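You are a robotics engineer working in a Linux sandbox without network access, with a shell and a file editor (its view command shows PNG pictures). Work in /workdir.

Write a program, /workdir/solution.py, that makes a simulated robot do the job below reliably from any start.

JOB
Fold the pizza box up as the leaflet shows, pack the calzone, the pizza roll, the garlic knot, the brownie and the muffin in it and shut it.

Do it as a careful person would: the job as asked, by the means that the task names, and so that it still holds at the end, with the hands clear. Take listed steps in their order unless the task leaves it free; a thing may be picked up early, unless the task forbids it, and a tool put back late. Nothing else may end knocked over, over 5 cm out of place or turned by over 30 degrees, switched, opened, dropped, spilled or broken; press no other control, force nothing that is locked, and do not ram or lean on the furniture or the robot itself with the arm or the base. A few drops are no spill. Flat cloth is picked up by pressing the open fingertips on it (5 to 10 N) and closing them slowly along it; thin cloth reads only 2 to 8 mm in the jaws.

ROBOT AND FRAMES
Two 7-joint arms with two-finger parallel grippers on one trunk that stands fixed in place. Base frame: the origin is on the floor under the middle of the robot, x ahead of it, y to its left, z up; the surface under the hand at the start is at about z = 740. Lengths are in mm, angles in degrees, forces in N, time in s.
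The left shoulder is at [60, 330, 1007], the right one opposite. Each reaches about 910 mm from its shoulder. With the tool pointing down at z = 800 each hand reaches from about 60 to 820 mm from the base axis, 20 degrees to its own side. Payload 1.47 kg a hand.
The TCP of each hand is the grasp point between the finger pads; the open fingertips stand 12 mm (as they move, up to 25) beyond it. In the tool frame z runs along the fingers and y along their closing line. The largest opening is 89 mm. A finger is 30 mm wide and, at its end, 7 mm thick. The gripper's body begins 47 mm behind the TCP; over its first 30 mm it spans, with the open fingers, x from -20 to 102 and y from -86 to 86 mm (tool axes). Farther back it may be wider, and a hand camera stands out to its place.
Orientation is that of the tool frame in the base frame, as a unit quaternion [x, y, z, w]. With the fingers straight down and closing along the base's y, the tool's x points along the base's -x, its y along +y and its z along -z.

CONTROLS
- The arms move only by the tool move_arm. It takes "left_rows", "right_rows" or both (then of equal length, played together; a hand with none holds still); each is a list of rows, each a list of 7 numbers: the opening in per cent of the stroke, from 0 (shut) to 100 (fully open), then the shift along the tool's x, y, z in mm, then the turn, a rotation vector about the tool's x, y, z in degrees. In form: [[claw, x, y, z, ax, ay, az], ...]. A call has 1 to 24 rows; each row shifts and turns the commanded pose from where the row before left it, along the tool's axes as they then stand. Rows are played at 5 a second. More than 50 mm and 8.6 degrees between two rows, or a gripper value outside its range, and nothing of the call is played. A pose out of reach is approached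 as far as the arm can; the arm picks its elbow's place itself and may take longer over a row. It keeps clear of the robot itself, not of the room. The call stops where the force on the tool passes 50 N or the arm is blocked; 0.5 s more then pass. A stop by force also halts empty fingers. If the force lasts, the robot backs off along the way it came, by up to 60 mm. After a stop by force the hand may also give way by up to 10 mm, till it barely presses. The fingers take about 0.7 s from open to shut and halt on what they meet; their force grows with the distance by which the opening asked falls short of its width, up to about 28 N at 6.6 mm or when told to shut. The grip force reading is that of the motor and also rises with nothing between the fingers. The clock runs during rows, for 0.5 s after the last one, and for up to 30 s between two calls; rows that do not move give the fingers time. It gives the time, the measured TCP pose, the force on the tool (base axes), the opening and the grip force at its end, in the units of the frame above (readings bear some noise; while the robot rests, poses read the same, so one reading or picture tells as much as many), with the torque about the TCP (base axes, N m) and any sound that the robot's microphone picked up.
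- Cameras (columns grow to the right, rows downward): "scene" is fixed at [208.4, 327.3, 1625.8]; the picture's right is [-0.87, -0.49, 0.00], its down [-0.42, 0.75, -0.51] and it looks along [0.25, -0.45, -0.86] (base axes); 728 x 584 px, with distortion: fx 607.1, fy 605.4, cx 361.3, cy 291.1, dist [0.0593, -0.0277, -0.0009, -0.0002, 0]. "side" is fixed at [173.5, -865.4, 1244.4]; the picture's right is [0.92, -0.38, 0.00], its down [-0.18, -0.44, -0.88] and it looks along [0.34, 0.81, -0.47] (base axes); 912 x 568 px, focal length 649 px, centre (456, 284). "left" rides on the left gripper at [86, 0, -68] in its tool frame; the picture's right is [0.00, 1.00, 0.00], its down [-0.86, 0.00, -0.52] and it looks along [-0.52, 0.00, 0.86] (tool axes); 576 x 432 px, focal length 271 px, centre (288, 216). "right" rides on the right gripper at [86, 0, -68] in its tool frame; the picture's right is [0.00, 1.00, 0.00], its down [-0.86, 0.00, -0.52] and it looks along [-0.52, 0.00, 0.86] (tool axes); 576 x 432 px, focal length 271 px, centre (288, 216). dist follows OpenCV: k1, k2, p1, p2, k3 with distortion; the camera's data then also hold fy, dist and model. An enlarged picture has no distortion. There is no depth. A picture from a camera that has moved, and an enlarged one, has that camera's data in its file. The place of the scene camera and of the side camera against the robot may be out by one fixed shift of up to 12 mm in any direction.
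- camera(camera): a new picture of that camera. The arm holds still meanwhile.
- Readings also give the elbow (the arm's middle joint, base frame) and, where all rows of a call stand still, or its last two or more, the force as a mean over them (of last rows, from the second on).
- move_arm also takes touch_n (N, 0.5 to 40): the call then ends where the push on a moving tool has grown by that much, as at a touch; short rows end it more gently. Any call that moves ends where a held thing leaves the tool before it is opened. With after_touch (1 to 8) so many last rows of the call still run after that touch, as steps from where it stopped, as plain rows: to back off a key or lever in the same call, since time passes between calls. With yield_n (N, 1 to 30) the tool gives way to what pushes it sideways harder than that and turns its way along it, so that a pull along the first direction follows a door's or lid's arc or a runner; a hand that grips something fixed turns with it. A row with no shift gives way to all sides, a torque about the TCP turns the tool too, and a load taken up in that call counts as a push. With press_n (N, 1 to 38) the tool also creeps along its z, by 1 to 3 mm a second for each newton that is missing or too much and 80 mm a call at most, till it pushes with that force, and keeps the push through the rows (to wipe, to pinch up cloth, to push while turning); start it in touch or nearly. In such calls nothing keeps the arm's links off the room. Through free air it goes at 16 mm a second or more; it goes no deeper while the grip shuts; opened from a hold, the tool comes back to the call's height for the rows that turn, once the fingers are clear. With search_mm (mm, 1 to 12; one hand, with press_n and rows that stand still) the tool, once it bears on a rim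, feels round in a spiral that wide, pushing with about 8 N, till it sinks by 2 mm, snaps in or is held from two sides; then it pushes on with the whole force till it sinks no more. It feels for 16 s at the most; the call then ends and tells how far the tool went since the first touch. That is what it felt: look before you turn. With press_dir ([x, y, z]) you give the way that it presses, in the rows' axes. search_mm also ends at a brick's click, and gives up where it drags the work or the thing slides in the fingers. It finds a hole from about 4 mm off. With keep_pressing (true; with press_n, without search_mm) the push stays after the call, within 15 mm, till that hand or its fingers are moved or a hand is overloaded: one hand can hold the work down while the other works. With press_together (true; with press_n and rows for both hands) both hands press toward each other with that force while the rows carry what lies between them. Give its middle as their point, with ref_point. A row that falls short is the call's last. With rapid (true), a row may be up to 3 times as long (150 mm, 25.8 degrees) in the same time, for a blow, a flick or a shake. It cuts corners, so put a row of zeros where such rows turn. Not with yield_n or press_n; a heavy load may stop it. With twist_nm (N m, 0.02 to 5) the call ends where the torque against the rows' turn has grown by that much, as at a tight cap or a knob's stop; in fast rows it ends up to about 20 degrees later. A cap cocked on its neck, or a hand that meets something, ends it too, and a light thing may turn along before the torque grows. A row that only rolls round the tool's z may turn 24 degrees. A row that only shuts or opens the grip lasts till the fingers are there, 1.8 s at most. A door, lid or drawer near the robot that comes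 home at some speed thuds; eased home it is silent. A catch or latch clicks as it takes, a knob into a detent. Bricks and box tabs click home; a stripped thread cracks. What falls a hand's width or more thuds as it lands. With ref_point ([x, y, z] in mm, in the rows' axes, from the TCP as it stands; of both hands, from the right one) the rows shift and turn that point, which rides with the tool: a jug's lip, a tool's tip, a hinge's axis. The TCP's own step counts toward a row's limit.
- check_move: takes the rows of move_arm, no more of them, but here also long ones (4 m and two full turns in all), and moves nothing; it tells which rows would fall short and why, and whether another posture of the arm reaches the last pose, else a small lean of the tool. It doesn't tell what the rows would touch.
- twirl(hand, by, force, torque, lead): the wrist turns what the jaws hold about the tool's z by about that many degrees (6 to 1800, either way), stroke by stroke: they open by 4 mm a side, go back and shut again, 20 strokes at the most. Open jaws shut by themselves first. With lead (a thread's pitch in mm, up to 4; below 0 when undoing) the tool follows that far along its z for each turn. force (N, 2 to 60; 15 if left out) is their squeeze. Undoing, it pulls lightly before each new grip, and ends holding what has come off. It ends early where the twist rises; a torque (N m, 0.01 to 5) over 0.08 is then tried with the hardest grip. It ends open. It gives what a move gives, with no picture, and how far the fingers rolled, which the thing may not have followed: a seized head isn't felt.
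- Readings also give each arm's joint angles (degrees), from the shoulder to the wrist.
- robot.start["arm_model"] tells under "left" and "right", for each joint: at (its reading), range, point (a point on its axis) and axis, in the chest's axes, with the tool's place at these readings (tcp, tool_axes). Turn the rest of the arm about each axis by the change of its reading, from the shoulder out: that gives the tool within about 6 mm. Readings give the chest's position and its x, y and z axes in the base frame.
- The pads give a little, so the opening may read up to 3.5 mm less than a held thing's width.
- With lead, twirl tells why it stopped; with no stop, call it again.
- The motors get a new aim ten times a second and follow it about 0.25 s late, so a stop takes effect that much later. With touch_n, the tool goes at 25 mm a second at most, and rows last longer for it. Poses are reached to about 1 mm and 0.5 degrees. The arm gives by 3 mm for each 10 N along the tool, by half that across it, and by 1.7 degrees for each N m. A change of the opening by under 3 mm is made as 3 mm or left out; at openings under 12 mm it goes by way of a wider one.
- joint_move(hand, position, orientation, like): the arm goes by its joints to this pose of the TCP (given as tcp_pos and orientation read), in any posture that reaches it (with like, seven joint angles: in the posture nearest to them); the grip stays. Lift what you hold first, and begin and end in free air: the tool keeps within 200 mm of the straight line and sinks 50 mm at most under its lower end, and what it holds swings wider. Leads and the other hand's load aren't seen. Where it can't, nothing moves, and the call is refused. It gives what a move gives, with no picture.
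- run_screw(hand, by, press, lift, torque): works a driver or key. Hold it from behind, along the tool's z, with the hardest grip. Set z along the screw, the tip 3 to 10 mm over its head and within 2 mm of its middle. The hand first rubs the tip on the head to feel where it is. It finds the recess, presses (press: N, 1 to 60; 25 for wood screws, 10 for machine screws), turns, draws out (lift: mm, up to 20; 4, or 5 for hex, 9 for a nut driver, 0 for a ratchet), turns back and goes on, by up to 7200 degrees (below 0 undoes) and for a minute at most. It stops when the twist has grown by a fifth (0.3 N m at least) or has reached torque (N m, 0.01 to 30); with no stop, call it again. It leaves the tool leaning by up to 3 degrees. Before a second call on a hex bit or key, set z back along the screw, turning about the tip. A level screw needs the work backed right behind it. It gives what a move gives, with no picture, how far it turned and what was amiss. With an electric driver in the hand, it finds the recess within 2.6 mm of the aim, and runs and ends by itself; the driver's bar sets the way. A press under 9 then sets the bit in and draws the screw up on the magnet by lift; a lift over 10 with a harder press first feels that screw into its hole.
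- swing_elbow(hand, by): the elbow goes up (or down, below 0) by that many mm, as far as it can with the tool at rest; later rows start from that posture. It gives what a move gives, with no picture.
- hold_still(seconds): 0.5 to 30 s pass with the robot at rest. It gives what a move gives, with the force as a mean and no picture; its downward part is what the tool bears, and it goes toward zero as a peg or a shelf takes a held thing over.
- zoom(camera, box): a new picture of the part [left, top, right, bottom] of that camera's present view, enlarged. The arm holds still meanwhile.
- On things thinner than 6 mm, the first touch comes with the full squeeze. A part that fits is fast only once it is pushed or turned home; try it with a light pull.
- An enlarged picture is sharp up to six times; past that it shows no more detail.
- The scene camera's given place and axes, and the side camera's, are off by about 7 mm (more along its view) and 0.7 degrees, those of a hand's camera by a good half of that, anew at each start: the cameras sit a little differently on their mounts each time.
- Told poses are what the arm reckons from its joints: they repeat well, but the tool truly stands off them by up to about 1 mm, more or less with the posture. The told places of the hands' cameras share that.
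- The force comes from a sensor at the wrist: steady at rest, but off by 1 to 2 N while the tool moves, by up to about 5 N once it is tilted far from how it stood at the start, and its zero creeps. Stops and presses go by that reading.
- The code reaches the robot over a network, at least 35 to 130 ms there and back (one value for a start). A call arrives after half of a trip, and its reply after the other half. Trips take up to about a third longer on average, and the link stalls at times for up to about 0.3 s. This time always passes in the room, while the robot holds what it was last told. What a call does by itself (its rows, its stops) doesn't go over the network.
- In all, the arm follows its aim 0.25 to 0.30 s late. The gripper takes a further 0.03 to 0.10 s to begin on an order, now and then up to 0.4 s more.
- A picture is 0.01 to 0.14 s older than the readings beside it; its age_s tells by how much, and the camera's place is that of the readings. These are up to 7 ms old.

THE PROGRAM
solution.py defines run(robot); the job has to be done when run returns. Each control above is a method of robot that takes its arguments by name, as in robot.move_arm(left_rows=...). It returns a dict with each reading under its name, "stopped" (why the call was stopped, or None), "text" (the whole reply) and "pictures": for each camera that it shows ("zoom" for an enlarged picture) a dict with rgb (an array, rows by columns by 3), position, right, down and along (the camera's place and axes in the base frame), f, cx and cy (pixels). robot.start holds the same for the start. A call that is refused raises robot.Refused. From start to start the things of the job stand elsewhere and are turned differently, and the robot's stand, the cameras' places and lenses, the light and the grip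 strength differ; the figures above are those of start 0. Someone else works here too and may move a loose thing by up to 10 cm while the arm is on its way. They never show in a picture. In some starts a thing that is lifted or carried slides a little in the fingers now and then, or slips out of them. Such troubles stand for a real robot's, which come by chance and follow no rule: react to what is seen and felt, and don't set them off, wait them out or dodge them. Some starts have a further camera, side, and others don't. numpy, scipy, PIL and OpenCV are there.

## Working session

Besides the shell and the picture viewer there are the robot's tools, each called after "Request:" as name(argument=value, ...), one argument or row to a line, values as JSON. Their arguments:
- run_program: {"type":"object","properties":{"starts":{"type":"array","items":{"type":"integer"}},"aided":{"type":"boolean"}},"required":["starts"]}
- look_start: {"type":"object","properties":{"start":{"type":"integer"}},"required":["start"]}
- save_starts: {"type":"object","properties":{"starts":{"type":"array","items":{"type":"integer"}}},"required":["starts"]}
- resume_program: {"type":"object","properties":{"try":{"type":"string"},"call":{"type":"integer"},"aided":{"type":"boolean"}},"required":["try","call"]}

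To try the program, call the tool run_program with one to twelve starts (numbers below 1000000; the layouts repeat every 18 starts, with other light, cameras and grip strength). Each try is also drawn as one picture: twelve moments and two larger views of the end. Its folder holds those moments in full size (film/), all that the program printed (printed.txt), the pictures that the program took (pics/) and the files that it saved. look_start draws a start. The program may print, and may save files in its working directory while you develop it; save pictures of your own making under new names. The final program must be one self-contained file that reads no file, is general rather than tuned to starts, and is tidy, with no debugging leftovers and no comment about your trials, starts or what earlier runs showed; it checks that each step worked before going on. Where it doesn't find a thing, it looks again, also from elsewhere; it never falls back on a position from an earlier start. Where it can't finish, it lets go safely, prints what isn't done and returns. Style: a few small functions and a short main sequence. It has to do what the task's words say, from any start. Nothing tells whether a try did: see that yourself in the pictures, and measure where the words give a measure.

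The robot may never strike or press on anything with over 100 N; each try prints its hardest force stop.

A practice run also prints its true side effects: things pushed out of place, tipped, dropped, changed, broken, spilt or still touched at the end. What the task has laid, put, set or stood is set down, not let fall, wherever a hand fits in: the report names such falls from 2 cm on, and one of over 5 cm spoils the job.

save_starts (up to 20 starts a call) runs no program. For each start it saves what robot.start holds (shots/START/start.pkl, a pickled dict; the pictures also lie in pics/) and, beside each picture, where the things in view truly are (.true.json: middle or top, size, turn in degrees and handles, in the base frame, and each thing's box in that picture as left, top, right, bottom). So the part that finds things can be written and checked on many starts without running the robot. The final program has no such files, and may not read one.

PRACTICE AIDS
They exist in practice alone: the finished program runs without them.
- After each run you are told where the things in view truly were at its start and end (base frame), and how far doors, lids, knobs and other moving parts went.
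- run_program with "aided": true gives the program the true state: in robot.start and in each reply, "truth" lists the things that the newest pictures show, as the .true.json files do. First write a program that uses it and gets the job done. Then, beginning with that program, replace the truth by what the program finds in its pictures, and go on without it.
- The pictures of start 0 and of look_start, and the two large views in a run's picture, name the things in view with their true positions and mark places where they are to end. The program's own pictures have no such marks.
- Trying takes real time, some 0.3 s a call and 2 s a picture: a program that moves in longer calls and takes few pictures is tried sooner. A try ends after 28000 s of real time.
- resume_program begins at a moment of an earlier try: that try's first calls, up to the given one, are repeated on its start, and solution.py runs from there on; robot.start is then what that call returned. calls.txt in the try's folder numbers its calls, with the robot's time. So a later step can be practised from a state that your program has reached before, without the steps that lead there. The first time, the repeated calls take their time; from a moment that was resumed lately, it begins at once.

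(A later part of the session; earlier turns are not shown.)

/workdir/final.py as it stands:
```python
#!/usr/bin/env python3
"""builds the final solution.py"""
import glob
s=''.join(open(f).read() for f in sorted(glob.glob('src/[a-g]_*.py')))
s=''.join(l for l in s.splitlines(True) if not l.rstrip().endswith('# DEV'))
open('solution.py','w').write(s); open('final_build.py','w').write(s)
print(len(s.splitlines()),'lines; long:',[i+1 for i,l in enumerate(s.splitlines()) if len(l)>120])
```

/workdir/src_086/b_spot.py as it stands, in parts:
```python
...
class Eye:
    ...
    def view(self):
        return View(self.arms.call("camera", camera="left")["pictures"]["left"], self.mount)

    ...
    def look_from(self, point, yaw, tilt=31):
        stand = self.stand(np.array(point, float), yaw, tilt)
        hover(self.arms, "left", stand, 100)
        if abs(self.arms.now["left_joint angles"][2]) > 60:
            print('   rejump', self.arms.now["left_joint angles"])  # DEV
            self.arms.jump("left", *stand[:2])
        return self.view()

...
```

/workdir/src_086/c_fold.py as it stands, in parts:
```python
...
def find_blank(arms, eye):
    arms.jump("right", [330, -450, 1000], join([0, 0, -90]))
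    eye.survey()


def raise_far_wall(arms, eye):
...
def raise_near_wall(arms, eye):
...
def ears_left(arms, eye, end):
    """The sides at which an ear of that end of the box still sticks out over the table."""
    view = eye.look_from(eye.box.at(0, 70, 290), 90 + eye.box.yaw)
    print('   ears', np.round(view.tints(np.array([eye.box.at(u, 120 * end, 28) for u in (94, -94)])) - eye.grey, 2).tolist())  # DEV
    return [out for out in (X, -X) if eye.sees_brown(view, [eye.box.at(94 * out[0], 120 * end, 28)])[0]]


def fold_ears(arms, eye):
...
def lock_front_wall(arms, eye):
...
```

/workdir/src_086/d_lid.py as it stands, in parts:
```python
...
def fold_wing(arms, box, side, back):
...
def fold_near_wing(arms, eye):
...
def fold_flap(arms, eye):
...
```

```bash
cd /workdir && sed -n 330,700p solution.py
```

```text
    return 9 * cv2.resize(inside / inside.sum() - 0.5 * band / band.sum(), (81, 81), interpolation=cv2.INTER_AREA)


def food_scores(food, view, grey, grid):
    """How well the food's shape and colour fit at each point of the grid, and its best yaw there."""
    red, yellow = np.moveaxis(np.nan_to_num(view.tints(grid) - grey), -1, 0)
    hue = yellow - 1.4 * red
    if food.shape is SQUARE:
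        foodness = np.minimum((-hue - 0.08) / 0.06, (0.24 - yellow) / 0.06)
    else:
        crust, dough, sauce = (yellow - 0.35) / 0.06, np.minimum(hue - 0.05, yellow - 0.25) / 0.05, (red - 0.27) / 0.05
        foodness = np.minimum(np.max([crust, dough, sauce], axis=0), (view.light(grid) + 0.6) / 0.2)
    yaws = np.arange(0, 1 if food.shape is ROUND else 90 if food.shape is SQUARE else 360, 5)
    fits = np.array([cv2.filter2D(np.clip(foodness, 0, 1), -1, stencil(food.shape, yaw)) for yaw in yaws])
    mean = np.dstack([cv2.GaussianBlur(part, (0, 0), 6) for part in (red, yellow)])
    return fits.max(axis=0) - 2 * np.linalg.norm(mean - food.tint, axis=2), yaws[fits.argmax(axis=0)]


def spot_foods(view, grey, foods, middle, span, level):
    """The foods seen within span of the middle, by name, if they lie at that level over the table."""
    grid = np.stack(np.meshgrid(*[np.arange(m - s, m + s) for m, s in zip(middle, span)], TABLE + level), -1)[:, :, 0]
    maps = {food.name: food_scores(food, view, grey, grid + food.waist * Z) for food in foods}
    seen = {}
    while maps:
        name = max(maps, key=lambda n: maps[n][0].max())
        scores, yaws = maps.pop(name)
        at = np.unravel_index(scores.argmax(), scores.shape)
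        if scores[at] > 0.45:
            seen[name] = Sighting(scores[at], grid[at][:2], yaws[at], level)
            for others, _ in maps.values():
                others[np.linalg.norm(grid - grid[at], axis=2) < 28] = 0
    return seen


class Eye:
    """The left hand's camera and what it has found out: its own errors and where the box is."""

    def __init__(self, arms):
        self.arms, self.mount, self.grey, self.box = arms, np.zeros(6), np.zeros(2), None

    def view(self):
        return View(self.arms.call("camera", camera="left")["pictures"]["left"], self.mount)

    @staticmethod
    def stand(point, yaw, tilt=31):
        """The hand's pose with the camera at that point; at a tilt of 31 degrees it looks straight down."""
        axes = rot(Z, yaw) @ rot(Y, tilt) @ DOWN
        return point - axes @ [86, 0, -68], axes, 100

    def look_from(self, point, yaw, tilt=31):
        stand = self.stand(np.array(point, float), yaw, tilt)
        hover(self.arms, "left", stand, 100)
        if abs(self.arms.now["left_joint angles"][2]) > 60:
            self.arms.jump("left", *stand[:2])
        return self.view()

    def survey(self):
        """Finds the flat blank from three sides, which also shows how the camera sits on its mount."""
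        self.arms.jump("left", *self.stand(np.array([360, -60, 1060]), 10, 20)[:2])
        for shift in ([0, 0, 0], [0, 40, 50], [-30, -30, 20]):
            stands = ([360, -60, 1060], 10, 20), ([430, -110, 1090], 180), ([430, -120, 1060], 90)
            views = [self.look_from(np.add(point, shift), *turn) for point, *turn in stands]
            pose = rough_pose(views[1], BLANK, np.array([430, -130, 0]), (160, 45))
            pose, mount, share = fit_pose([view.picture for view in views], BLANK, pose, self.mount, True)
            if share > 0.25:
                self.mount, self.box = mount, Box(pose, pose[2])
                self.grey = np.nanmedian(views[1].tints(placed(pose, BLANK[:, 0] + 20 * BLANK[:, 1])), axis=0)
                return
        raise Failed("the blank was not found")

    def find_box(self, shape, u=0, v=0, yaw=90):
        """Finds the box anew from over its point (u, v); gives the last view."""
        guess = np.r_[self.box.centre[:2], self.box.yaw]
        for aside, height in ((0, 290), (30, 350), (-20, 400)):
            view = self.look_from(self.box.at(u, v + aside, height), yaw + self.box.yaw)
            rough = rough_pose(view, shape, guess, (112, 15))
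            pose, _, share = fit_pose([view.picture], shape, rough, self.mount, False)
            if share > 0.3:
                self.box = Box(pose, pose[2])
                return view
        raise Failed("the box was not found")

    def sees_brown(self, view, points):
        """For each of these points, whether the view shows card or wood there rather than the table."""
        return np.sum(view.tints(np.array(points)) - self.grey, axis=1) > 0.2

    def foods(self, view, foods, middle, span, level, within=np.inf):
        seen = spot_foods(view, self.grey, foods, middle, span, level)
        return {name: s for name, s in seen.items() if np.linalg.norm(s.place - middle) < within}


# ---------------------------------------------------------------- folding

HOME, HOME_YAW = np.array([430.0, -155.0]), -5
SIDE = {"left": -1, "right": 1}
OTHER = {"left": "right", "right": "left"}


class Edge:
    """One hand's fingertip poses at one side of the box, by distance out from the middle, up and along."""

    def __init__(self, box, hand, out, yaw=None):
        self.box, self.hand, self.out, self.floor = box, hand, out, 0.0
        self.yaw = -90 * SIDE[hand] if yaw is None else yaw
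        self.along = np.abs(np.cross(Z, out))

    def pose(self, out, z, claw, lean=0, along=0, finger=1):
        """finger is 1 for the outer pad, -1 for the inner one, 0 for their middle; lean tips the hand outward."""
        axes = rot(np.cross(Z, self.out), lean) @ join([0, 0, self.yaw])
        point = self.box.at(*(self.out * out + self.along * along + Z * (z + self.floor)))
        return tip_pose(point, self.box.axes @ axes, claw, finger * np.sign(axes[:, 1] @ self.out))

    def push(self, arms):
        """The force with which the hand pushes inward."""
        return arms.force(self.hand) @ self.box.axes @ self.out


def rise(arms, hand, height=90):
    """Takes the hand straight up until its TCP is that high over the table."""
    arms.travel(hand, arms.shifted(hand, Z * max(0, TABLE + height - arms.aim[hand][0][2])))


def hover(arms, hand, pose, height=90):
    """Goes up, across and down to the pose."""
    level = max(TABLE + height, pose[0][2])
    up = arms.shifted(hand, Z * max(0, level - arms.aim[hand][0][2]))
    arms.travel(hand, up, (np.r_[pose[0][:2], level], *pose[1:]), pose)


def press_down(arms, hand, newtons):
    """Presses on the card under the fingertips without dragging it."""
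    away = np.r_[arms.aim[hand][0][:2] - SHOULDER[hand], 0]
    arms.work(hand, arms.shifted(hand, -newtons * (Z / 2.2 + 0.2 * away / np.linalg.norm(away))), step=4)


def brace(arms, edge, out):
    """Sets the outer finger on the table against the card's edge and the inner finger on the card."""
    hover(arms, edge.hand, edge.pose(out + 4, 10, 100, 1.5))
    arms.touch(edge.hand, -16 * Z)
    arms.work(edge.hand, arms.shifted(edge.hand, edge.box.axes @ edge.out * -4))


def pry_up(arms, edge, hinge, length, height, roll=0):
    """Lifts a flat panel's edge that high with a pad pressed against it, so that it stays a little off the table.

    With each stroke the pad rolls that many degrees further under the edge.
    """
    hand, rim, newtons = edge.hand, hinge + length, 14.5
    aim, lean = np.array([rim - newtons / 1.7, -0.5]), 5
    arms.work(hand, edge.pose(rim + 5, -0.7, 60, lean))
    arms.work(hand, edge.pose(*aim, 60, lean), step=3)
    for stroke in range(9):
        lifted = aim[1] + arms.pose(hand)[0][2] - arms.aim[hand][0][2]
        outward = np.array(cos_sin(np.degrees(np.arcsin(np.clip(lifted / length, 0, 1)))))
        if lifted > height or (stroke and edge.push(arms) < 2):
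            break
        lacking = newtons - outward @ [edge.push(arms), arms.force(hand)[2]]
        aim += length / 7 * outward[::-1] * [-1, 1] - np.clip(lacking / 1.7, -3, 3) * outward
        lean = 5 + roll * stroke
        arms.work(hand, edge.pose(*aim, 60, lean), step=2 if stroke else 1)
    off_edge = [hinge, 0] + (length + 8) * outward
    arms.work(hand, edge.pose(*off_edge, 60, lean), edge.pose(rim + 6, 0.4 * length, 60, 8))


def find_floor(arms, edge, out):
    """Feels for the table with the outer fingertip."""
    edge.floor = 0.0
    hover(arms, edge.hand, edge.pose(out, 8, 60, 5))
    if not arms.touch(edge.hand, -14 * Z):
        raise Failed("the table was not felt")
    edge.floor = arms.aim[edge.hand][0][2] - edge.pose(out, 0, 60, 5)[0][2]


def fold_side(arms, edge):
    """Folds a raised side wall well past upright and holds it there until the crease has set."""
    way = [(136, 2.5, 60), (124, 3.5, 60), (117, 12, 60), (108, 19, 55), (98, 24, 45), (89, 26, 35),
           (72, 25, 35), (59, 19, 35)]
    if arms.move({edge.hand: [edge.pose(*p, 10) for p in way]}, step=6, touch_n=24):
        arms.work(edge.hand, arms.shifted(edge.hand, 20 * Z + 15 * edge.box.axes @ edge.out, 60))
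        return False
    folded = edge.push(arms) > 2.5
    if folded:
        arms.call("hold_still", seconds=6)
    arms.work(edge.hand, edge.pose(75, 26, 35, 10), edge.pose(105, 26, 35, 5))
    return folded


def grip_side(arms, edge):
    """Takes hold of a standing side wall that is already between the fingers or below them."""
    arms.work(edge.hand, edge.pose(91, 7, 35, finger=0), step=20)
    arms.pinch(edge.hand, "the side wall", edge.pose(89, 7, 0, finger=0))


def find_blank(arms, eye):
    arms.jump("right", [330, -450, 1000], join([0, 0, -90]))
    eye.survey()


def raise_far_wall(arms, eye):
    hover(arms, "left", eye.stand(eye.box.at(-90, 20, 290), 90 + eye.box.yaw), 100)
    arms.jump("right", eye.box.at(120, -90, 160), join([0, 0, -90]))
    for _ in range(6):
        box = eye.box
        stop, edge = Edge(box, "left", -X), Edge(box, "right", X)
        find_floor(arms, edge, 137)
        eye.find_box(BLANK, -90, 20)
        if np.linalg.norm(eye.box.at(130, 0, 0) - box.at(130, 0, 0)) > 4:
            continue
        brace(arms, stop, 130)
        press_down(arms, "left", 14)
        pry_up(arms, edge, 89, 41, 24, 2.5)
        if fold_side(arms, edge):
            return grip_side(arms, edge)
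        eye.find_box(NEAR_HALF, -90, 20)
    raise Failed("the far wall did not come up")


def draw_home(arms, eye):
    """Slides the blank by its far wall to where both hands reach all of it."""
    home = Box(HOME, HOME_YAW)
    nearer = min(home, eye.box, key=lambda box: box.centre[0])
    hover(arms, "left", eye.stand(nearer.at(-90, 20, 290), 90 + nearer.yaw), 100)
    for _ in range(3):
        position, axes, claw = arms.aim["right"]
        arms.work("right", (home.at(*eye.box.local(position)), home.axes @ eye.box.axes.T @ axes, claw), step=15)
        eye.box = home
        eye.find_box(NEAR_HALF, -90, 20)
        if np.linalg.norm(eye.box.centre - home.centre) < 8:
            return
    raise Failed("the blank did not follow the hand")


def raise_near_wall(arms, eye):
    for _ in range(6):
        stop, edge = Edge(eye.box, "right", X), Edge(eye.box, "left", -X)
        find_floor(arms, edge, 137)
        arms.work("right", stop.pose(94, 10, 100, 1.5))
        arms.touch("right", -16 * Z)
        arms.work("right", arms.shifted("right", eye.box.axes @ stop.out * -3.5))
        press_down(arms, "right", 14)
        pry_up(arms, edge, 89, 41, 26, 4)
        arms.work("right", stop.pose(94, 10, 100, 1.5), stop.pose(91, 10, 35, finger=0))
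        grip_side(arms, stop)
        if fold_side(arms, edge):
            return
        eye.find_box(NEAR_HALF, -90, 20)
    raise Failed("the near wall did not come up")


def fold_ear(arms, edge, end):
    """Sweeps an ear round with the inner finger and squeezes it toward its wall."""
    def inner(out, along, claw, z=11):
        return edge.pose(out, z, claw, along=end * (along + 15), finger=-1)
    hover(arms, edge.hand, inner(122, 118, 14))
    arms.work(edge.hand, inner(80, 112, 14), inner(63, 99, 14), inner(62, 99, 58), inner(62, 70, 55),
              inner(66, 58, 45), inner(74, 56, 22))
    arms.work(edge.hand, inner(66, 58, 45), inner(60, 70, 55), inner(60, 102, 55))
    rise(arms, edge.hand)


def hold_base(arms, box, hand, v, newtons):
    """Presses the base down with the open fingertips, leaning away from the other hand."""
    axes = box.axes @ rot(X, 15 * SIDE[hand]) @ join([0, 0, 90 if hand == "left" else -270])
    hover(arms, hand, tip_pose(box.at(0, v, 15), axes, 100))
    if not arms.touch(hand, -16 * Z):
        raise Failed("the base was not felt")
    press_down(arms, hand, newtons)


def step_aside(arms, box, hand):
    """Takes the hand up and to its own end of the box."""
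    rise(arms, hand, 110)
    arms.travel(hand, (box.at(0, -190 * SIDE[hand], 130), *arms.aim[hand][1:]))


def ears_left(arms, eye, end):
    """The sides at which an ear of that end of the box still sticks out over the table."""
    view = eye.look_from(eye.box.at(0, 70, 290), 90 + eye.box.yaw)
    return [out for out in (X, -X) if eye.sees_brown(view, [eye.box.at(94 * out[0], 120 * end, 28)])[0]]


def fold_ears(arms, eye):
    arms.work("right", arms.shifted("right", claw=35))
    for hand, end, hold, newtons in (("right", -1, 55, 8), ("left", 1, -45, 14)):
        sides = [X, -X]
        for _ in range(3):
            step_aside(arms, eye.box, hand)
            hold_base(arms, eye.box, OTHER[hand], hold, newtons)
            for out in sides:
                fold_ear(arms, Edge(eye.box, hand, out), end)
            if hand == "right":
                step_aside(arms, eye.box, hand)
            sides = ears_left(arms, eye, end)
            if not sides:
                break
        else:
            raise Failed("an ear stays out")


def on_inner_wall(edge, front, top, inner, claw=0):
    """The grip on the inner wall when the three creases of the front stand at these angles."""
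    point = np.array([94, 1.5])
    for length, angle in ((43, front), (7, front + top), (7, front + top + inner)):
        point = point + length * np.array(cos_sin(angle))
    return edge.pose(*point, claw, 90 - angle, finger=0)


def between(edge, inner, outer):
    """The pose with the ends of the two pads at these (out, z) points."""
    span = np.subtract(outer, inner)
    lean = np.degrees(np.arctan2(-span[1], span[0]))
    return edge.pose(*inner, np.hypot(*span) / MM_PER_CLAW, lean, 52, finger=-1)


def raise_front_wall(arms, eye):
    """Gets a finger under the front panel, stands it up and starts the creases at its top."""
    edge = Edge(eye.box, "left", Y, 180)
    find_floor(arms, edge, 192)
    press_down(arms, "right", 17)
    held = arms.pose("right")[0]
    pry_up(arms, edge, 94, 89, 42)
    edge.box = eye.box = Box(eye.box.centre + arms.pose("right")[0] - held, eye.box.yaw)
    arms.work("left", edge.pose(190, 0.5, 100, 6), edge.pose(178, 1, 100, 6))
    way = [(177, 7, 95, 9), (171, 18, 85, 15), (163, 29, 65, 25), (152, 32, 50, 35), (143, 36, 35, 42),
           (136, 39, 30, 45)]
    arms.work("left", *[edge.pose(*p) for p in way], step=5)
    arms.pinch("left", "the inner wall", on_inner_wall(edge, 44, 1, 0), within=(1.5, 4.5))
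    arms.work("left", on_inner_wall(edge, 28, 24, 6), on_inner_wall(edge, 6, 40, 12))
    offset = np.array([0, 3.0, -8])
    for top, inner in ((42, 16), (35, 25), (27, 45), (22, 65), (20, 80), (18, 97)):
        position, axes, claw = on_inner_wall(edge, 0, top, inner)
        arms.work("left", (position + edge.box.axes @ offset, axes, claw), step=4)
        offset += np.clip((arms.force("left") @ edge.box.axes - [0, -3, 17]) / 2.5, -5, 5) * [0, 1, 1]
    arms.call("hold_still", seconds=5)
    arms.work("left", on_inner_wall(edge, 15, 20, 70), on_inner_wall(edge, 45, 15, 52),
              on_inner_wall(edge, 40, 15, 52, 35))


def roll_inner_wall(arms, edge):
    """Backs the front wall with one finger while the other rolls the inner wall down, and pinches the two."""
    hover(arms, "left", between(edge, (156, 28), (168, 19)), 115)
    way = [((132, 36), (142, 24)), ((112, 52), (124, 28)), ((90, 64), (110, 31)), ((80, 66), (106, 31)),
           ((76, 57), (106, 30))]
    arms.work("left", *[between(edge, *p) for p in way], step=8)
    for p in (((77, 46), (107, 28)), ((76, 36), (106, 26)), ((78, 27), (105, 22)), ((82, 20), (104, 17))):
        position, axes, claw = between(edge, *p)
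        lag = np.clip(arms.aim["left"][0] - arms.pose("left")[0], -10, 10)
        arms.work("left", (position + lag, axes, claw), step=6)
    arms.work("left", edge.pose(94, 13, 22, 5, 52, 0), edge.pose(94, 13, 0, 5, 52, 0))
    arms.work("left", edge.pose(91, 1, 0, 0, 52, 0), edge.pose(91, 7, 0, 0, 52, 0), step=3)
    return arms.width("left") > 7


def seat_tabs(arms, box):
    """Presses on the wall top with the right hand while the left one eases its pinch."""
    def tips(u, v, z, back=5, near=0):
        return tip_pose(box.at(u, v, z), box.axes @ rot(X, back) @ rot(Y, -near) @ join([0, 0, -90]), 0)
    hover(arms, "right", tip_pose(box.at(0, -120, 80), box.axes @ join([5, 0, -270]), 0))
    arms.travel("right", tips(0, -120, 80), tips(-60, -60, 75), tips(-62, 88, 62, 25, 8))
    clicks = arms.clicks
    heights = iter(np.arange(45, 25, -1.5))
    for claw in (13.5, 0) * 5:
        while arms.force("right")[2] < 23 and (z := next(heights, None)):
            arms.move({"right": [tips(-62, 88, z, 25, 8)]}, 4)
        arms.move({"left": [arms.shifted("left", claw=claw)] * 3})
        if arms.clicks > clicks:
            break
    arms.move({"left": [arms.shifted("left", claw=30)]})
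    arms.travel("right", tips(-62, 88, 62, 25, 8), tips(-60, -60, 75), tips(0, -170, 100))
```

```bash
cd /workdir && sed -n 700,1050p solution.py
```

```text
def lock_front_wall(arms, eye):
    clicks = arms.clicks
    for _ in range(3):
        if roll_inner_wall(arms, Edge(eye.box, "left", Y, 180)):
            seat_tabs(arms, eye.box)
        if arms.clicks > clicks:
            return
        arms.work("left", arms.shifted("left", claw=70))
        rise(arms, "left", 130)
        hold_base(arms, eye.box, "right", -45, 14)
    raise Failed("the tabs did not click into their slots")


# ---------------------------------------------------------------- the lid

FOR_FAR_WING, FOR_NEAR_WING, FOR_SHUTTING = Box((410, -95), 5), Box((445, -105), 16), Box((440, -75), -3)
REST = 38


class Lid:
    """The lid's frame for given angles of the back wall and of the lid: u, along the lid, into its inner face."""

    def __init__(self, box, back, lid=0):
        cos, sin = cos_sin(back)
        self.hinge = box.at(0, -94 - 43 * cos, 1.5 + 43 * sin)
        self.axes = box.axes @ rot(X, -back - lid) @ np.diag([1, -1, 1])

    def at(self, u, along, inward):
        return self.hinge + self.axes @ [u, along, inward]

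    def pose(self, point, approach, closing, claw):
        """A pose from vectors in the lid's frame; the fingers point along approach, tool y along closing."""
        z, y = self.axes @ approach, self.axes @ closing
        return tip_pose(self.at(*point), np.column_stack([np.cross(y, z), y, z]), claw)

    def on_wing(self, side, angle, claw=0, back=0):
        """The grip on the front end of a wing folded by that angle, or that much short of it."""
        cos, sin = cos_sin(angle)
        out, normal = np.array([side * cos, 0, sin]), np.array([-side * sin, 0, cos])
        approach = -0.94 * Y - 0.342 * out
        return self.pose(side * 84.5 * X + 142 * Y + 21 * out - back * approach, approach, -normal, claw)

    def on_flap(self, angle, claw=0, back=0):
        cos, sin = cos_sin(angle)
        out = np.array([0, cos, sin])
        return self.pose(178 * Y + (15 + back) * out, -out, np.array([0, sin, -cos]), claw)

    def on_end(self, along):
        """The firm grip on the lid's front end with the flap folded onto it."""
        return self.pose((0, along, 3.5), -Y, -Z, 0)

    def astride(self, outer, inner):
        """The pose over the lid's front end with the ends of the two pads at these (along, inward) points."""
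        span = np.r_[0, np.subtract(inner, outer)]
        opening = np.linalg.norm(span)
        closing = -span / opening
        return self.pose(np.r_[0, outer] + span / 2, np.cross(closing, X), closing, opening / MM_PER_CLAW)


def on_front(box, claw=0, z=9):
    return Edge(box, "left", Y, 180).pose(90.5, z, claw, finger=0)


def take_front_wall(arms, eye):
    """Looks for the box and pinches its front wall with the left hand."""
    for _ in range(3):
        eye.find_box(RIM, -20, 10, 180)
        hover(arms, "left", on_front(eye.box, 30, 55), 80)
        if not arms.touch("left", -46 * Z, 8):
            arms.work("left", on_front(eye.box))
            if 7 < arms.width("left") < 12:
                return
            arms.work("left", on_front(eye.box, 30))
    raise Failed("the left hand has no hold of the front wall")


def raise_back_wall(arms, eye):
    """Tips the box up so that the right hand gets round the lid's far wing, and swings the lid upright by it."""
    take_front_wall(arms, eye)
    box = eye.box = FOR_FAR_WING
    tipped = [Box(box.centre, box.yaw, tilt) for tilt in (25, 17, 8, 0)]
    lid = Lid(tipped[0], -2.2, -1.4)
    hover(arms, "right", lid.on_wing(1, 0, 50, 70), 220)
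    arms.work("left", on_front(box), on_front(tipped[0]), step=15)
    arms.work("right", lid.on_wing(1, 0, 50), step=20)
    arms.pinch("right", "the far wing", lid.on_wing(1, 0))
    arms.move({"left": [on_front(b) for b in tipped[1:]],
               "right": [Lid(b, a).on_wing(1, 0) for b, a in zip(tipped[1:], (8, 20, 32))]}, 15)
    arms.pinch("right", "the far wing", *[Lid(box, a).on_wing(1, 0) for a in (42, 52, 61, 70, 79, 88)], step=20)


def fold_wing(arms, box, side, back):
    lid = Lid(box, back)
    arms.pinch("right", "the wing", *[lid.on_wing(side, a) for a in range(15, 106, 15)])
    arms.call("hold_still", seconds=6)
    arms.work("right", *[Lid(box, b).on_wing(side, a) for a, b in np.linspace((105, back), (60, REST), 5)[1:]], step=20)
    lid = Lid(box, REST)
    arms.work("right", lid.on_wing(side, 60, 25))
    arms.work("right", lid.on_wing(side, 60, 25, 80), step=25)


def fold_far_wing(arms, eye):
    fold_wing(arms, eye.box, 1, 88)


def fold_near_wing(arms, eye):
    box = eye.box = FOR_NEAR_WING
    lid = Lid(box, REST)
    arms.move({"left": [on_front(box)], "right": [lid.on_wing(-1, 0, 80, 90)]})
    arms.travel("right", lid.on_wing(-1, 0, 80, 90))
    arms.work("right", lid.on_wing(-1, 0, 80), step=25)
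    arms.pinch("right", "the near wing", lid.on_wing(-1, 0))
    arms.work("right", *[Lid(box, a).on_wing(-1, 0) for a in (48, 58, 68)], step=20)
    fold_wing(arms, box, -1, 68)


def fold_flap(arms, eye):
    box = eye.box
    lid = Lid(box, REST)
    arms.travel("right", lid.on_flap(0, 80, 70))
    arms.work("right", lid.on_flap(0, 80), step=25)
    arms.pinch("right", "the flap", lid.on_flap(0))
    arms.pinch("right", "the flap", *[Lid(box, b).on_flap(a) for a, b in np.linspace((0, REST), (120, 15), 9)[1:]])
    arms.call("hold_still", seconds=4)
    arms.work("right", *[Lid(box, b).on_flap(a) for a, b in np.linspace((120, 15), (68, REST), 4)[1:]], step=20)
    arms.work("right", lid.on_flap(68, 30))
    arms.work("right", lid.on_flap(68, 30, 50), step=25)


def tuck_flap(arms, eye):
    """Backs the lid with one finger while the other folds the flap right over, and starts the lid's hinge."""
    take_front_wall(arms, eye)
    box = eye.box = FOR_SHUTTING
    arms.work("left", on_front(box))
    lid = Lid(box, 27)
    arms.jump("right", *lid.astride((250, -25), (250, 55))[:2])
    arms.travel("right", lid.astride((235, -25), (235, 55)))
    arms.work("right", lid.astride((160, -25), (160, 55)), step=20)
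    arms.work("right", *[Lid(box, back).astride((160, -1.5), (160, 68)) for back in (30, 40, 48)], step=20)
    lid = Lid(box, 48)
    way = [(166, (205, 55)), (168, (199, 25)), (166, (180, 27)), (160, (164, 22)), (150, (150, 14)), (143, (143, 10.5))]
    arms.work("right", *[lid.astride((along, -1.5), inner) for along, inner in way[:2]], step=10)
    arms.work("right", *[lid.astride((along, -1.5), inner) for along, inner in way[2:]], step=6)
    arms.pinch("right", "the lid", lid.on_end(143), within=(5, 16))
    arms.work("right", *[Lid(box, back).on_end(143) for back in range(58, 89, 10)], step=20)
    arms.swing_elbow("right", 1120)
    arms.work("left", on_front(box, 30))
    hover(arms, "left", (box.at(-140, 250, 150), *arms.aim["left"][1:]))
    arms.pinch("right", "the lid", *[Lid(box, 88, a).on_end(146) for a in range(10, 41, 10)], step=15, within=(5, 16))
    arms.call("hold_still", seconds=6)


# ---------------------------------------------------------------- packing

PLACES = [(0, 0), (-39, -48), (39, -48), (-39, 47), (39, 47), (-39, 0), (39, 0), (0, 47), (0, -48)]
BOARD, FLOOR = 12, 3
FINGERS = np.array([(across, side) for across in np.linspace(-15, 15, 5) for side in (-1, 1)])


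def look_for_food(eye, foods):
    """Looks over the board and the table round the box, from one place after another, for the first of the foods."""
    food = foods[0]
    for point in ([430, 200, 1040], [430, 100, 1080], [350, 200, 1020], [510, 200, 1020]):
        view = eye.look_from(point, 90)
        seen = eye.foods(view, foods, (440, 130), (190, 210), BOARD)
        seen = {name: s for name, s in seen.items() if eye.box.clearance(s.place) > 8 and s.score > 0.55}
        if food.name in seen:
            place = seen[food.name].place
            brown = eye.sees_brown(view, [(*p, TABLE + BOARD) for p in place + 36 * ARC[:24]])
            if not np.any(brown[:12] & brown[12:]):
                seen.update(eye.foods(view, [food], place, (45, 45), 0, within=20))
            return seen
    return {}


def look_in_box(eye, foods, aside=0):
    """The places (u, v) of those of the foods that are in the box, by name."""
    seen = eye.foods(eye.find_box(RIM, -20, 10 + aside, 180), foods, eye.box.centre[:2], (100, 100), FLOOR)
    return {name: eye.box.local([*s.place, TABLE])[:2] for name, s in seen.items()
            if eye.box.clearance(s.place) < -15 and s.score > 0.53}


def best_grip(box, food, seen):
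    """The yaw that suits the food's shape and leaves the fingers most room beside the box and the rest; that room."""
    def room(yaw):
        fingers = place + turned(FINGERS * [1, food.width / 2 + 18], yaw)
        gaps = [-cv2.pointPolygonTest(other, tuple(point), True) for point in fingers for other in others]
        return min(12, *map(box.clearance, fingers), *gaps)

    _, place, yaw, _ = seen[food.name]
    others = [np.float32(seen[f.name].place + turned(f.shape, seen[f.name].yaw))
              for f in FOODS if f is not food and f.name in seen]
    every = 15 if food.shape is ROUND else 90 if food.shape is SQUARE else 180
    yaws = sorted(np.arange((yaw - 40) % every + 40, 220, every), key=lambda y: abs(y - 90 - box.yaw))
    return max(yaws, key=room), max(map(room, yaws))


def holds_food(arms):
    readings = [arms.call("hold_still", seconds=0.5)["left_gripper_force"] for _ in range(3)]
    return np.mean(readings) > 0.55


def pick(arms, eye, food, sighting, yaw, attempt):
    """Takes a light hold of the food, unless it is no longer there. Tells whether that worked."""
    (_, place, _, level), axes = sighting, join([0, 0, yaw])
    above = tip_pose([*place, TABLE + 50], axes, (food.width + 17) / MM_PER_CLAW)
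    hover(arms, "left", above, 85)
    if attempt % 3 < 2 and not eye.foods(eye.view(), [food], place, (40, 40), level, within=9):
        return False
    arms.touch("left", (level - 55) * Z, 3)
    felt = 50 + arms.aim["left"][0][2] - above[0][2]
    if level + 6 < felt < BOARD + 4:
        off_board = axes[:, 1] * np.sign(-axes[1, 1])
        arms.move({"left": [arms.shifted("left", 2 * Z), arms.shifted("left", 2 * Z + 28 * off_board)]}, 4, touch_n=5)
    if felt > level + 6:
        return False
    gap = food.gap - attempt % 3 * 0.8
    arms.work("left", arms.shifted("left", 5 * Z), arms.shifted("left", 5 * Z, gap / MM_PER_CLAW))
    return holds_food(arms)


def put(arms, box, place):
    """Carries the held food low over the front wall and sets it down at that place in the box."""
    (position, held, claw), axes = arms.aim["left"], join([0, 0, box.yaw + 90])
    (u, v, _), height = box.local(position), 50 if box.clearance(position[:2]) > 50 else 58
    way = [(u, v, height), (u, min(v, 170), height), (place[0], 150, height), (place[0], 130, 58), (place[0], 47, 58),
           (place[0], max(place[1], 25), 37), (*place, 37)]
    arms.move({"left": [tip_pose(box.at(*way[0]), held, claw), *[tip_pose(box.at(*p), axes, claw) for p in way]]}, 20)
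    arms.touch("left", -31 * Z, 3)


def pack_first(arms, eye, waiting, packed):
    """Tries to add the first waiting food to the packed ones, whose places it brings up to date."""
    food = waiting[0]
    for attempt in range(4):
        seen, held = look_for_food(eye, waiting), False
        if food.name in seen:
            yaw, room = best_grip(eye.box, food, seen)
            if room < 2 and len(waiting) > 1:
                return
            held = pick(arms, eye, food, seen[food.name], yaw, attempt)
        if held:
            put(arms, eye.box, max(PLACES, key=lambda p: min([58] + [np.hypot(*(p - q)) for q in packed.values()])))
        arms.work("left", arms.shifted("left", claw=max(arms.aim["left"][2], (food.width + 6) / MM_PER_CLAW)))
        if held or not seen or attempt:
            inside = look_in_box(eye, [f for f in FOODS if f is food or f.name in packed], attempt % 3 * 20)
            if len(inside) > len(packed):
                return packed.update(inside)


def pack(arms, eye):
    """Packs the foods in their order; one that cannot be taken now waits for the others."""
    arms.work("left", on_front(eye.box, 30))
    waiting, packed = FOODS, look_in_box(eye, [])
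    for _ in range(12):
        pack_first(arms, eye, waiting, packed)
        waiting = [food for food in waiting[1:] + waiting[:1] if food.name not in packed]
        if not waiting:
            return
    raise Failed("not in the box: " + ", ".join(food.name for food in waiting))


# ---------------------------------------------------------------- shutting

def at_wing(box, hand, lid, out, lift=0):
    """The pose with a fingertip's corner that far out beside the hand's wing; the other left finger lies on the lid."""
    side, lid = SIDE[hand], Lid(box, 88, lid)
    axes = box.axes @ rot(X, 22 * side) @ rot(Y, 22 * side) @ join([0, 0, 50 if hand == "left" else -180])
    claw = (22.5 + lift) / (axes[:, 1] @ lid.axes[:, 2]) / MM_PER_CLAW if hand == "left" else 0
    return tip_pose(lid.at(side * out, 120, 21) + 15 * axes[:, 0], axes, claw, 1)


def guide_wings(arms, eye):
    """Squeezes both wings in and leads the lid down by them until they are inside the side walls."""
    box = eye.box

    def both(*way, step=8):
        """Moves both hands along the way and tells how hard the one that does most presses down."""
        stopped = arms.move({hand: [at_wing(box, hand, *place) for place in way] for hand in HANDS}, step)
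        return np.inf if stopped else max(arms.force(hand)[2] for hand in HANDS)

    arms.travel("left", at_wing(box, "left", 40, 180, 10))
    arms.travel("left", at_wing(box, "left", 40, 104, 10), at_wing(box, "left", 40, 104), step=12)
    lid = Lid(box, 88, 40)
    arms.work("right", lid.astride((143, -12), (143, 50)), lid.astride((185, -20), (205, 45)), step=20)
    hover(arms, "right", at_wing(box, "right", 40, 122), 260)
    for out in (72, 67):
        both((40, 102), (40, out), step=6)
        if both((50, out), (60, out)) < 13 and both((68, out), (75, out)) < 13:
            break
        both((50, out), (40, out))
    else:
        raise Failed("the lid's wings do not go inside the walls")
    both((75, out, 10), (75, 100, 10))
    arms.work("right", at_wing(box, "right", 75, 125))
    arms.travel("right", arms.shifted("right", box.axes @ [0, -100, 100]))


def feel_lid(arms, box, first, last):
    """Lowers the shut left fingers between these heights until they touch the lid; gives the height they end at."""
    arms.travel("left", tip_pose(box.at(0, 50, first), box.axes @ DOWN, 0))
    arms.touch("left", (last - first) * Z)
    return arms.pose("left")[0][2] - 24.4 - TABLE


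def press_lid(arms, eye):
    """Presses the lid home and feels whether it stays there."""
    box = eye.box
    rise(arms, "left", 240)
    if feel_lid(arms, box, 215, 65) > 125:
        raise Failed("the lid has sprung open")
    for seconds in (6, 15):
        if arms.move({"left": [tip_pose(box.at(0, 50, 43), box.axes @ DOWN, 0)]}, step=4, touch_n=14):
            raise Failed("something keeps the lid from shutting")
        arms.call("hold_still", seconds=seconds)
        rise(arms, "left", 110)
        arms.call("hold_still", seconds=4)
        if 38 < feel_lid(arms, box, 75, 35) < 49:
            return rise(arms, "left", 200)
    raise Failed("the lid does not stay shut")


# ---------------------------------------------------------------- the job

STEPS = [find_blank, raise_far_wall, draw_home, raise_near_wall, fold_ears, raise_front_wall, lock_front_wall,
         raise_back_wall, fold_far_wing, fold_near_wing, fold_flap, pack, tuck_flap, guide_wings, press_lid]


def let_go(arms):
    """Opens the hands a little, draws them back along their fingers and takes them up."""
    for hand in HANDS:
        position, axes = arms.pose(hand)
        claw = min(100, arms.width(hand) / MM_PER_CLAW + 25)
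        arms.sync(hand)
        with suppress(Failed, arms.robot.Refused):
            arms.work(hand, (position, axes, claw), (position - 60 * axes[:, 2], axes, claw))
            rise(arms, hand, 200)


def run(robot):
    arms = Arms(robot)
    eye = Eye(arms)
    for index, step in enumerate(STEPS):
        try:
            step(arms, eye)
        except (Failed, robot.Refused) as trouble:
            let_go(arms)
            print(f"Stopped: {trouble}. Not done:", ", ".join(s.__name__.replace("_", " ") for s in STEPS[index:]))
            return
    print("Done: the box is folded, packed and shut.")
```

```bash
cd /workdir && python3 - <<'EOF'
import re
def sub(f, a, b, n=1):
    s=open(f).read()
    assert s.count(a)==n, (f,a,s.count(a))
    open(f,'w').write(s.replace(a,b))
def doc(f, head, text, indent='    '):
    sub(f, head+'\n', head+'\n'+indent+'"""'+text+'"""\n')
c='src/c_fold.py'; d='src/d_lid.py'
sub(c,'def ears_left(arms, eye, end):','def ears_left(eye, end):')
sub(c,'ears_left(arms, eye, end)','ears_left(eye, end)')
doc(c,'def find_blank(arms, eye):','Parks the right hand and surveys the table with the left one.')
doc(c,'def raise_far_wall(arms, eye):','The left hand blocks the blank while the right one pries the far wall up, folds it and takes hold of it.')
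doc(c,'def raise_near_wall(arms, eye):','The right hand blocks the blank while the left one pries the near wall up and folds it.')
doc(c,'def fold_ears(arms, eye):','At each end of the box one hand folds both ears in while the other holds the base down.')
doc(c,'def lock_front_wall(arms, eye):','Rolls the inner wall over the ears until its tabs are heard to click into the base.')
doc(d,'def fold_wing(arms, box, side, back):','Folds the held wing past square, waits for the crease to set and lets go with the lid at rest.')
doc(d,'def fold_near_wing(arms, eye):','Turns the box so that the right hand reaches the near wing, and folds that.')
doc(d,'def fold_flap(arms, eye):','Folds the flap at the front end of the lid past square.')
EOF
grep -n "def look_from" src/*.py; grep -n "def run" src/*.py
```

```text
src/b_spot.py:74:    def look_from(self, point, yaw, tilt=31):
src/g_main.py:20:def run(robot):
src/z_dev.py:75:def run(robot):
```

```bash
cd /workdir && python3 - <<'EOF'
def sub(f, a, b, n=1):
    s=open(f).read()
    assert s.count(a)==n, (f,a,s.count(a))
    open(f,'w').write(s.replace(a,b))
def doc(f, head, text, indent='    '):
    sub(f, head+'\n', head+'\n'+indent+'"""'+text+'"""\n')
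doc('src/b_spot.py','    def look_from(self, point, yaw, tilt=31):','Takes the camera to that point and gives its view.',' '*8)
EOF
./final.py && python3 -c "import solution" && python3 -m pyflakes solution.py 2>/dev/null; diff final_085.py solution.py; rm -rf src_087; cp -r src src_087; cp solution.py final_087.py
```

```text
1059 lines; long: []
320a321,324
> def turned(shape, yaw):
>     return shape @ rot(Z, yaw)[:2, :2].T
> 
> 
324c328
<     cv2.fillPoly(inside, [np.round((shape @ rot(Z, yaw)[:2, :2].T + 40) * 3 + 1).astype(np.int32)], 1)
---
>     cv2.fillPoly(inside, [np.round((turned(shape, yaw) + 40) * 3 + 1).astype(np.int32)], 1)
375a380
>         """Takes the camera to that point and gives its view."""
519a525
>     """Parks the right hand and surveys the table with the left one."""
524a531
>     """The left hand blocks the blank while the right one pries the far wall up, folds it and takes hold of it."""
558a566
>     """The right hand blocks the blank while the left one pries the near wall up and folds it."""
601c609
< def ears_left(arms, eye, end):
---
> def ears_left(eye, end):
607a616
>     """At each end of the box one hand folds both ears in while the other holds the base down."""
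618c627
<             sides = ears_left(arms, eye, end)
---
>             sides = ears_left(eye, end)
697a707
>     """Rolls the inner wall over the ears until its tabs are heard to click into the base."""
788a799
>     """Folds the held wing past square, waits for the crease to set and lets go with the lid at rest."""
802a814
>     """Turns the box so that the right hand reaches the near wing, and folds that."""
813a826
>     """Folds the flap at the front end of the lid past square."""
852a866
> FINGERS = np.array([(across, side) for across in np.linspace(-15, 15, 5) for side in (-1, 1)])
881,883c895,897
<         fingers = [place + way * (food.width / 2 + 14) * np.array(cos_sin(yaw + 90)) for way in (1, -1)]
<         others = [s.place for name, s in seen.items() if name != food.name]
<         return min(20, *map(box.clearance, fingers), *[np.linalg.norm(f - o) - 22 for f in fingers for o in others])
---
>         fingers = place + turned(FINGERS * [1, food.width / 2 + 18], yaw)
>         gaps = [-cv2.pointPolygonTest(other, tuple(point), True) for point in fingers for other in others]
>         return min(12, *map(box.clearance, fingers), *gaps)
885a900,901
>     others = [np.float32(seen[f.name].place + turned(f.shape, seen[f.name].yaw))
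>               for f in FOODS if f is not food and f.name in seen]
932c948
<             if room < 3 and len(waiting) > 1:
---
>             if room < 2 and len(waiting) > 1:
```

Request:
run_program(
  starts=[192,193,194,195,196,197,198,199,200,201,202,203],
)

```text
start 192: the program ran to its end; ended at 637 s after 319 calls; force stops 0; side effects: none; picture: runs/087_start192/film.png
truly, at the start (base frame, mm): pizza box middle [486.0, -98.0, 741.0], turned 175.0 degrees; calzone middle [319.0, 189.0, 764.0], turned -85.0 degrees; pizza box inside top [486.0, -99.0, 743.0], turned 175.0 degrees; pizza roll middle [420.0, 201.0, 763.0], turned -85.0 degrees; garlic knot middle [522.0, 209.0, 763.0], turned -85.0 degrees; brownie middle [375.0, 125.0, 763.0], turned -85.0 degrees; muffin middle [477.0, 133.0, 766.0], turned -85.0 degrees; pizza box right side middle [376.0, -87.0, 741.0], turned to 0.0 degrees (shut 90.0, open 0.0); pizza box back wall middle [475.0, -213.0, 741.0], turned to -0.0 degrees (shut 90.0, open 0.0); pizza box right back ear middle [365.0, -202.0, 741.0], turned to 0.0 degrees (shut 90.0, open 0.0); pizza box front wall middle [497.0, 18.0, 741.0], turned to -0.0 degrees (shut 90.0, open 0.0); pizza box left side middle [596.0, -108.0, 741.0], turned to 0.0 degrees (shut 90.0, open 0.0); pizza box right front ear middle [387.0, 30.0, 741.0], turned to -0.0 degrees (shut 90.0, open 0.0); pizza box wall top middle [499.0, 42.0, 741.0], turned to 0.0 degrees (shut 90.0, open 0.0); pizza box left back ear middle [585.0, -223.0, 741.0], turned to 0.0 degrees (shut 90.0, open 0.0); pizza box inner wall middle [501.0, 67.0, 741.0], turned to 0.0 degrees (shut 90.0, open 0.0)
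truly, at the end (base frame, mm): pizza box middle [435.0, -77.0, 741.0], turned 173.0 degrees; calzone middle [436.0, -73.0, 755.0], turned 173.0 degrees; pizza box inside top [435.0, -79.0, 743.0], turned 173.0 degrees; pizza roll middle [389.0, -124.0, 754.0], turned -106.0 degrees; garlic knot middle [468.0, -126.0, 754.0], turned -112.0 degrees; brownie middle [399.0, -25.0, 754.0], turned -97.0 degrees; muffin middle [477.0, -34.0, 757.0], turned -108.0 degrees; pizza box wall top middle [446.0, 13.0, 785.0], turned to 74.7 degrees (shut 90.0, open 0.0); pizza box lid middle [434.0, -82.0, 782.0], turned to 90.7 degrees (shut 90.0, open 0.0); pizza box left lid wing middle [519.0, -89.0, 766.0], turned to 87.4 degrees (shut 90.0, open 0.0); pizza box left back ear middle [488.0, -175.0, 763.0], turned to 90.0 degrees (shut 90.0, open 0.0); pizza box inner wall middle [445.0, 10.0, 765.0], turned to 104.0 degrees (shut 90.0, open 0.0); pizza box lid flap middle [444.0, 2.0, 764.0], turned to 103.4 degrees (shut 90.0, open 0.0); pizza box left side middle [523.0, -88.0, 763.0], turned to 89.1 degrees (shut 90.0, open 0.0); pizza box front wall middle [446.0, 17.0, 763.0], turned to 89.6 degrees (shut 90.0, open 0.0); pizza box left front ear middle [507.0, 6.0, 763.0], turned to 89.6 degrees (shut 90.0, open 0.0)
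truly, parts that move: pizza box right side turns from 90 (shut) to 0 (open) degrees: 0 at the start, 0 to 136.3 on the way, 88.3 at the end; pizza box back wall turns from 90 (shut) to 0 (open) degrees: -0 at the start, -0.1 to 90.1 on the way, 90.1 at the end; pizza box right back ear turns from 90 (shut) to 0 (open) degrees: 0 at the start, -2.8 to 157.9 on the way, 89.6 at the end; pizza box front wall turns from 90 (shut) to 0 (open) degrees: -0 at the start, -0.3 to 90.7 on the way, 89.6 at the end; pizza box left side turns from 90 (shut) to 0 (open) degrees: 0 at the start, 0 to 134.2 on the way, 89.1 at the end; pizza box right front ear turns from 90 (shut) to 0 (open) degrees: -0 at the start, -2.6 to 158.4 on the way, 89.6 at the end; pizza box wall top turns from 90 (shut) to 0 (open) degrees: 0 at the start, 0 to 81.3 on the way, 74.7 at the end; pizza box left back ear turns from 90 (shut) to 0 (open) degrees: 0 at the start, -0.2 to 158.3 on the way, 90 at the end
Done: the box is folded, packed and shut.

start 193: the program ran to its end; ended at 633 s after 308 calls; force stops 0; side effects: none; picture: runs/087_start193/film.png
truly, at the start (base frame, mm): pizza box middle [430.0, -129.0, 741.0], turned -161.0 degrees; calzone middle [334.0, 202.0, 764.0], turned -93.0 degrees; pizza box inside top [431.0, -131.0, 743.0], turned -161.0 degrees; pizza roll middle [436.0, 199.0, 763.0], turned -93.0 degrees; garlic knot middle [538.0, 193.0, 763.0], turned -93.0 degrees; brownie middle [381.0, 130.0, 763.0], turned -93.0 degrees; muffin middle [483.0, 124.0, 766.0], turned -93.0 degrees; bread board middle [434.0, 163.0, 746.0], turned -93.0 degrees; pizza box back wall middle [467.0, -239.0, 741.0], turned to -0.0 degrees (shut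 90.0, open 0.0); pizza box left side middle [535.0, -94.0, 741.0], turned to 0.0 degrees (shut 90.0, open 0.0); pizza box right side middle [325.0, -164.0, 741.0], turned to 0.0 degrees (shut 90.0, open 0.0); pizza box front wall middle [393.0, -19.0, 741.0], turned to -0.0 degrees (shut 90.0, open 0.0); pizza box left back ear middle [571.0, -203.0, 741.0], turned to 0.0 degrees (shut 90.0, open 0.0); pizza box right back ear middle [362.0, -273.0, 741.0], turned to 0.0 degrees (shut 90.0, open 0.0); pizza box wall top middle [385.0, 4.0, 741.0], turned to 0.0 degrees (shut 90.0, open 0.0); dishtowel middle [677.0, 156.0, 768.0], its own corners [[634.0, 176.0, 741.0], [664.0, 237.0, 766.0], [632.0, 220.0, 768.0], [717.0, 38.0, 754.0]], 16% lying open
truly, at the end (base frame, mm): pizza box middle [438.0, -75.0, 741.0], turned 174.0 degrees; calzone middle [437.0, -74.0, 755.0], turned 174.0 degrees; pizza box inside top [437.0, -77.0, 743.0], turned 174.0 degrees; pizza roll middle [393.0, -122.0, 754.0], turned -113.0 degrees; garlic knot middle [471.0, -127.0, 754.0], turned -111.0 degrees; brownie middle [401.0, -25.0, 754.0], turned -95.0 degrees; muffin middle [480.0, -30.0, 757.0], turned -115.0 degrees; pizza box wall top middle [447.0, 15.0, 785.0], turned to 76.0 degrees (shut 90.0, open 0.0); pizza box lid middle [437.0, -80.0, 782.0], turned to 90.8 degrees (shut 90.0, open 0.0); pizza box left back ear middle [493.0, -172.0, 763.0], turned to 89.9 degrees (shut 90.0, open 0.0); pizza box inner wall middle [446.0, 12.0, 765.0], turned to 102.8 degrees (shut 90.0, open 0.0); pizza box lid flap middle [445.0, 4.0, 764.0], turned to 103.4 degrees (shut 90.0, open 0.0); pizza box left lid wing middle [522.0, -86.0, 766.0], turned to 87.4 degrees (shut 90.0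, open 0.0); pizza box left side middle [527.0, -84.0, 763.0], turned to 89.1 degrees (shut 90.0, open 0.0); pizza box front wall middle [447.0, 19.0, 763.0], turned to 89.5 degrees (shut 90.0, open 0.0); pizza box right front ear middle [385.0, 21.0, 763.0], turned to 89.6 degrees (shut 90.0, open 0.0)
truly, parts that move: pizza box back wall turns from 90 (shut) to 0 (open) degrees: -0 at the start, -0.1 to 90.6 on the way, 90.2 at the end; pizza box left side turns from 90 (shut) to 0 (open) degrees: 0 at the start, 0 to 134.8 on the way, 89.1 at the end; pizza box right side turns from 90 (shut) to 0 (open) degrees: 0 at the start, 0 to 135.9 on the way, 88.5 at the end; pizza box front wall turns from 90 (shut) to 0 (open) degrees: -0 at the start, -0.3 to 90.6 on the way, 89.5 at the end; pizza box left back ear turns from 90 (shut) to 0 (open) degrees: 0 at the start, -1.2 to 158.1 on the way, 89.9 at the end; pizza box right back ear turns from 90 (shut) to 0 (open) degrees: 0 at the start, -2.1 to 159.9 on the way, 89.7 at the end; pizza box wall top turns from 90 (shut) to 0 (open) degrees: 0 at the start, 0 to 81.3 on the way, 76 at the end; pizza box right lid wing turns from 90 (shut) to 0 (open) degrees: 0 at the start, 0 to 117 on the way, 87.4 at the end
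Done: the box is folded, packed and shut.

start 194: the program ran to its end; ended at 621 s after 307 calls; force stops 0; side effects: none; picture: runs/087_start194/film.png
truly, at the start (base frame, mm): pizza box middle [438.0, -112.0, 741.0], turned 158.0 degrees; calzone middle [317.0, 218.0, 764.0], turned -94.0 degrees; pizza box inside top [437.0, -114.0, 743.0], turned 158.0 degrees; pizza roll middle [419.0, 215.0, 763.0], turned -94.0 degrees; garlic knot middle [520.0, 209.0, 763.0], turned -94.0 degrees; brownie middle [363.0, 147.0, 763.0], turned -94.0 degrees; muffin middle [465.0, 140.0, 766.0], turned -94.0 degrees; pizza box right side middle [335.0, -71.0, 741.0], turned to 0.0 degrees (shut 90.0, open 0.0); pizza box right front ear middle [380.0, 38.0, 741.0], turned to -0.0 degrees (shut 90.0, open 0.0); pizza box front wall middle [482.0, -5.0, 741.0], turned to -0.0 degrees (shut 90.0, open 0.0); pizza box wall top middle [491.0, 18.0, 741.0], turned to 0.0 degrees (shut 90.0, open 0.0); pizza box inner wall middle [500.0, 41.0, 741.0], turned to 0.0 degrees (shut 90.0, open 0.0); bread board middle [416.0, 179.0, 746.0], turned -94.0 degrees; pizza box right back ear middle [292.0, -177.0, 741.0], turned to 0.0 degrees (shut 90.0, open 0.0); pizza box back wall middle [394.0, -220.0, 741.0], turned to -0.0 degrees (shut 90.0, open 0.0); pizza box left side middle [541.0, -154.0, 741.0], turned to 0.0 degrees (shut 90.0, open 0.0)
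truly, at the end (base frame, mm): pizza box middle [438.0, -77.0, 741.0], turned 173.0 degrees; calzone middle [437.0, -73.0, 755.0], turned 173.0 degrees; pizza box inside top [438.0, -78.0, 743.0], turned 173.0 degrees; pizza roll middle [397.0, -123.0, 754.0], turned -115.0 degrees; garlic knot middle [473.0, -133.0, 754.0], turned -112.0 degrees; brownie middle [481.0, -34.0, 754.0], turned -97.0 degrees; muffin middle [403.0, -24.0, 757.0], turned -114.0 degrees; pizza box wall top middle [449.0, 14.0, 785.0], turned to 76.2 degrees (shut 90.0, open 0.0); pizza box lid middle [438.0, -81.0, 781.0], turned to 91.6 degrees (shut 90.0, open 0.0); pizza box left back ear middle [492.0, -174.0, 763.0], turned to 89.9 degrees (shut 90.0, open 0.0); pizza box inner wall middle [449.0, 10.0, 765.0], turned to 102.5 degrees (shut 90.0, open 0.0); pizza box left lid wing middle [523.0, -89.0, 765.0], turned to 87.4 degrees (shut 90.0, open 0.0); pizza box left side middle [527.0, -87.0, 763.0], turned to 89.2 degrees (shut 90.0, open 0.0); pizza box lid flap middle [448.0, 2.0, 761.0], turned to 103.3 degrees (shut 90.0, open 0.0); pizza box front wall middle [449.0, 17.0, 763.0], turned to 89.5 degrees (shut 90.0, open 0.0); pizza box leaflet middle [742.0, -222.0, 873.0], turned -97.0 degrees
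truly, parts that move: pizza box right side turns from 90 (shut) to 0 (open) degrees: 0 at the start, 0 to 138.1 on the way, 89.2 at the end; pizza box right front ear turns from 90 (shut) to 0 (open) degrees: -0 at the start, -5.3 to 157.8 on the way, 89.6 at the end; pizza box front wall turns from 90 (shut) to 0 (open) degrees: -0 at the start, -0.3 to 90.7 on the way, 89.5 at the end; pizza box wall top turns from 90 (shut) to 0 (open) degrees: 0 at the start, 0 to 82 on the way, 76.2 at the end; pizza box inner wall turns from 90 (shut) to 0 (open) degrees: 0 at the start, -3.1 to 131 on the way, 102.5 at the end; pizza box right back ear turns from 90 (shut) to 0 (open) degrees: 0 at the start, -5.5 to 162.2 on the way, 89.5 at the end; pizza box back wall turns from 90 (shut) to 0 (open) degrees: -0 at the start, -0.8 to 90.6 on the way, 89.9 at the end; pizza box left side turns from 90 (shut) to 0 (open) degrees: 0 at the start, 0 to 136.6 on the way, 89.2 at the end
Done: the box is folded, packed and shut.

start 195: the program ran to its end; ended at 620 s after 307 calls; force stops 0; side effects: none; picture: runs/087_start195/film.png
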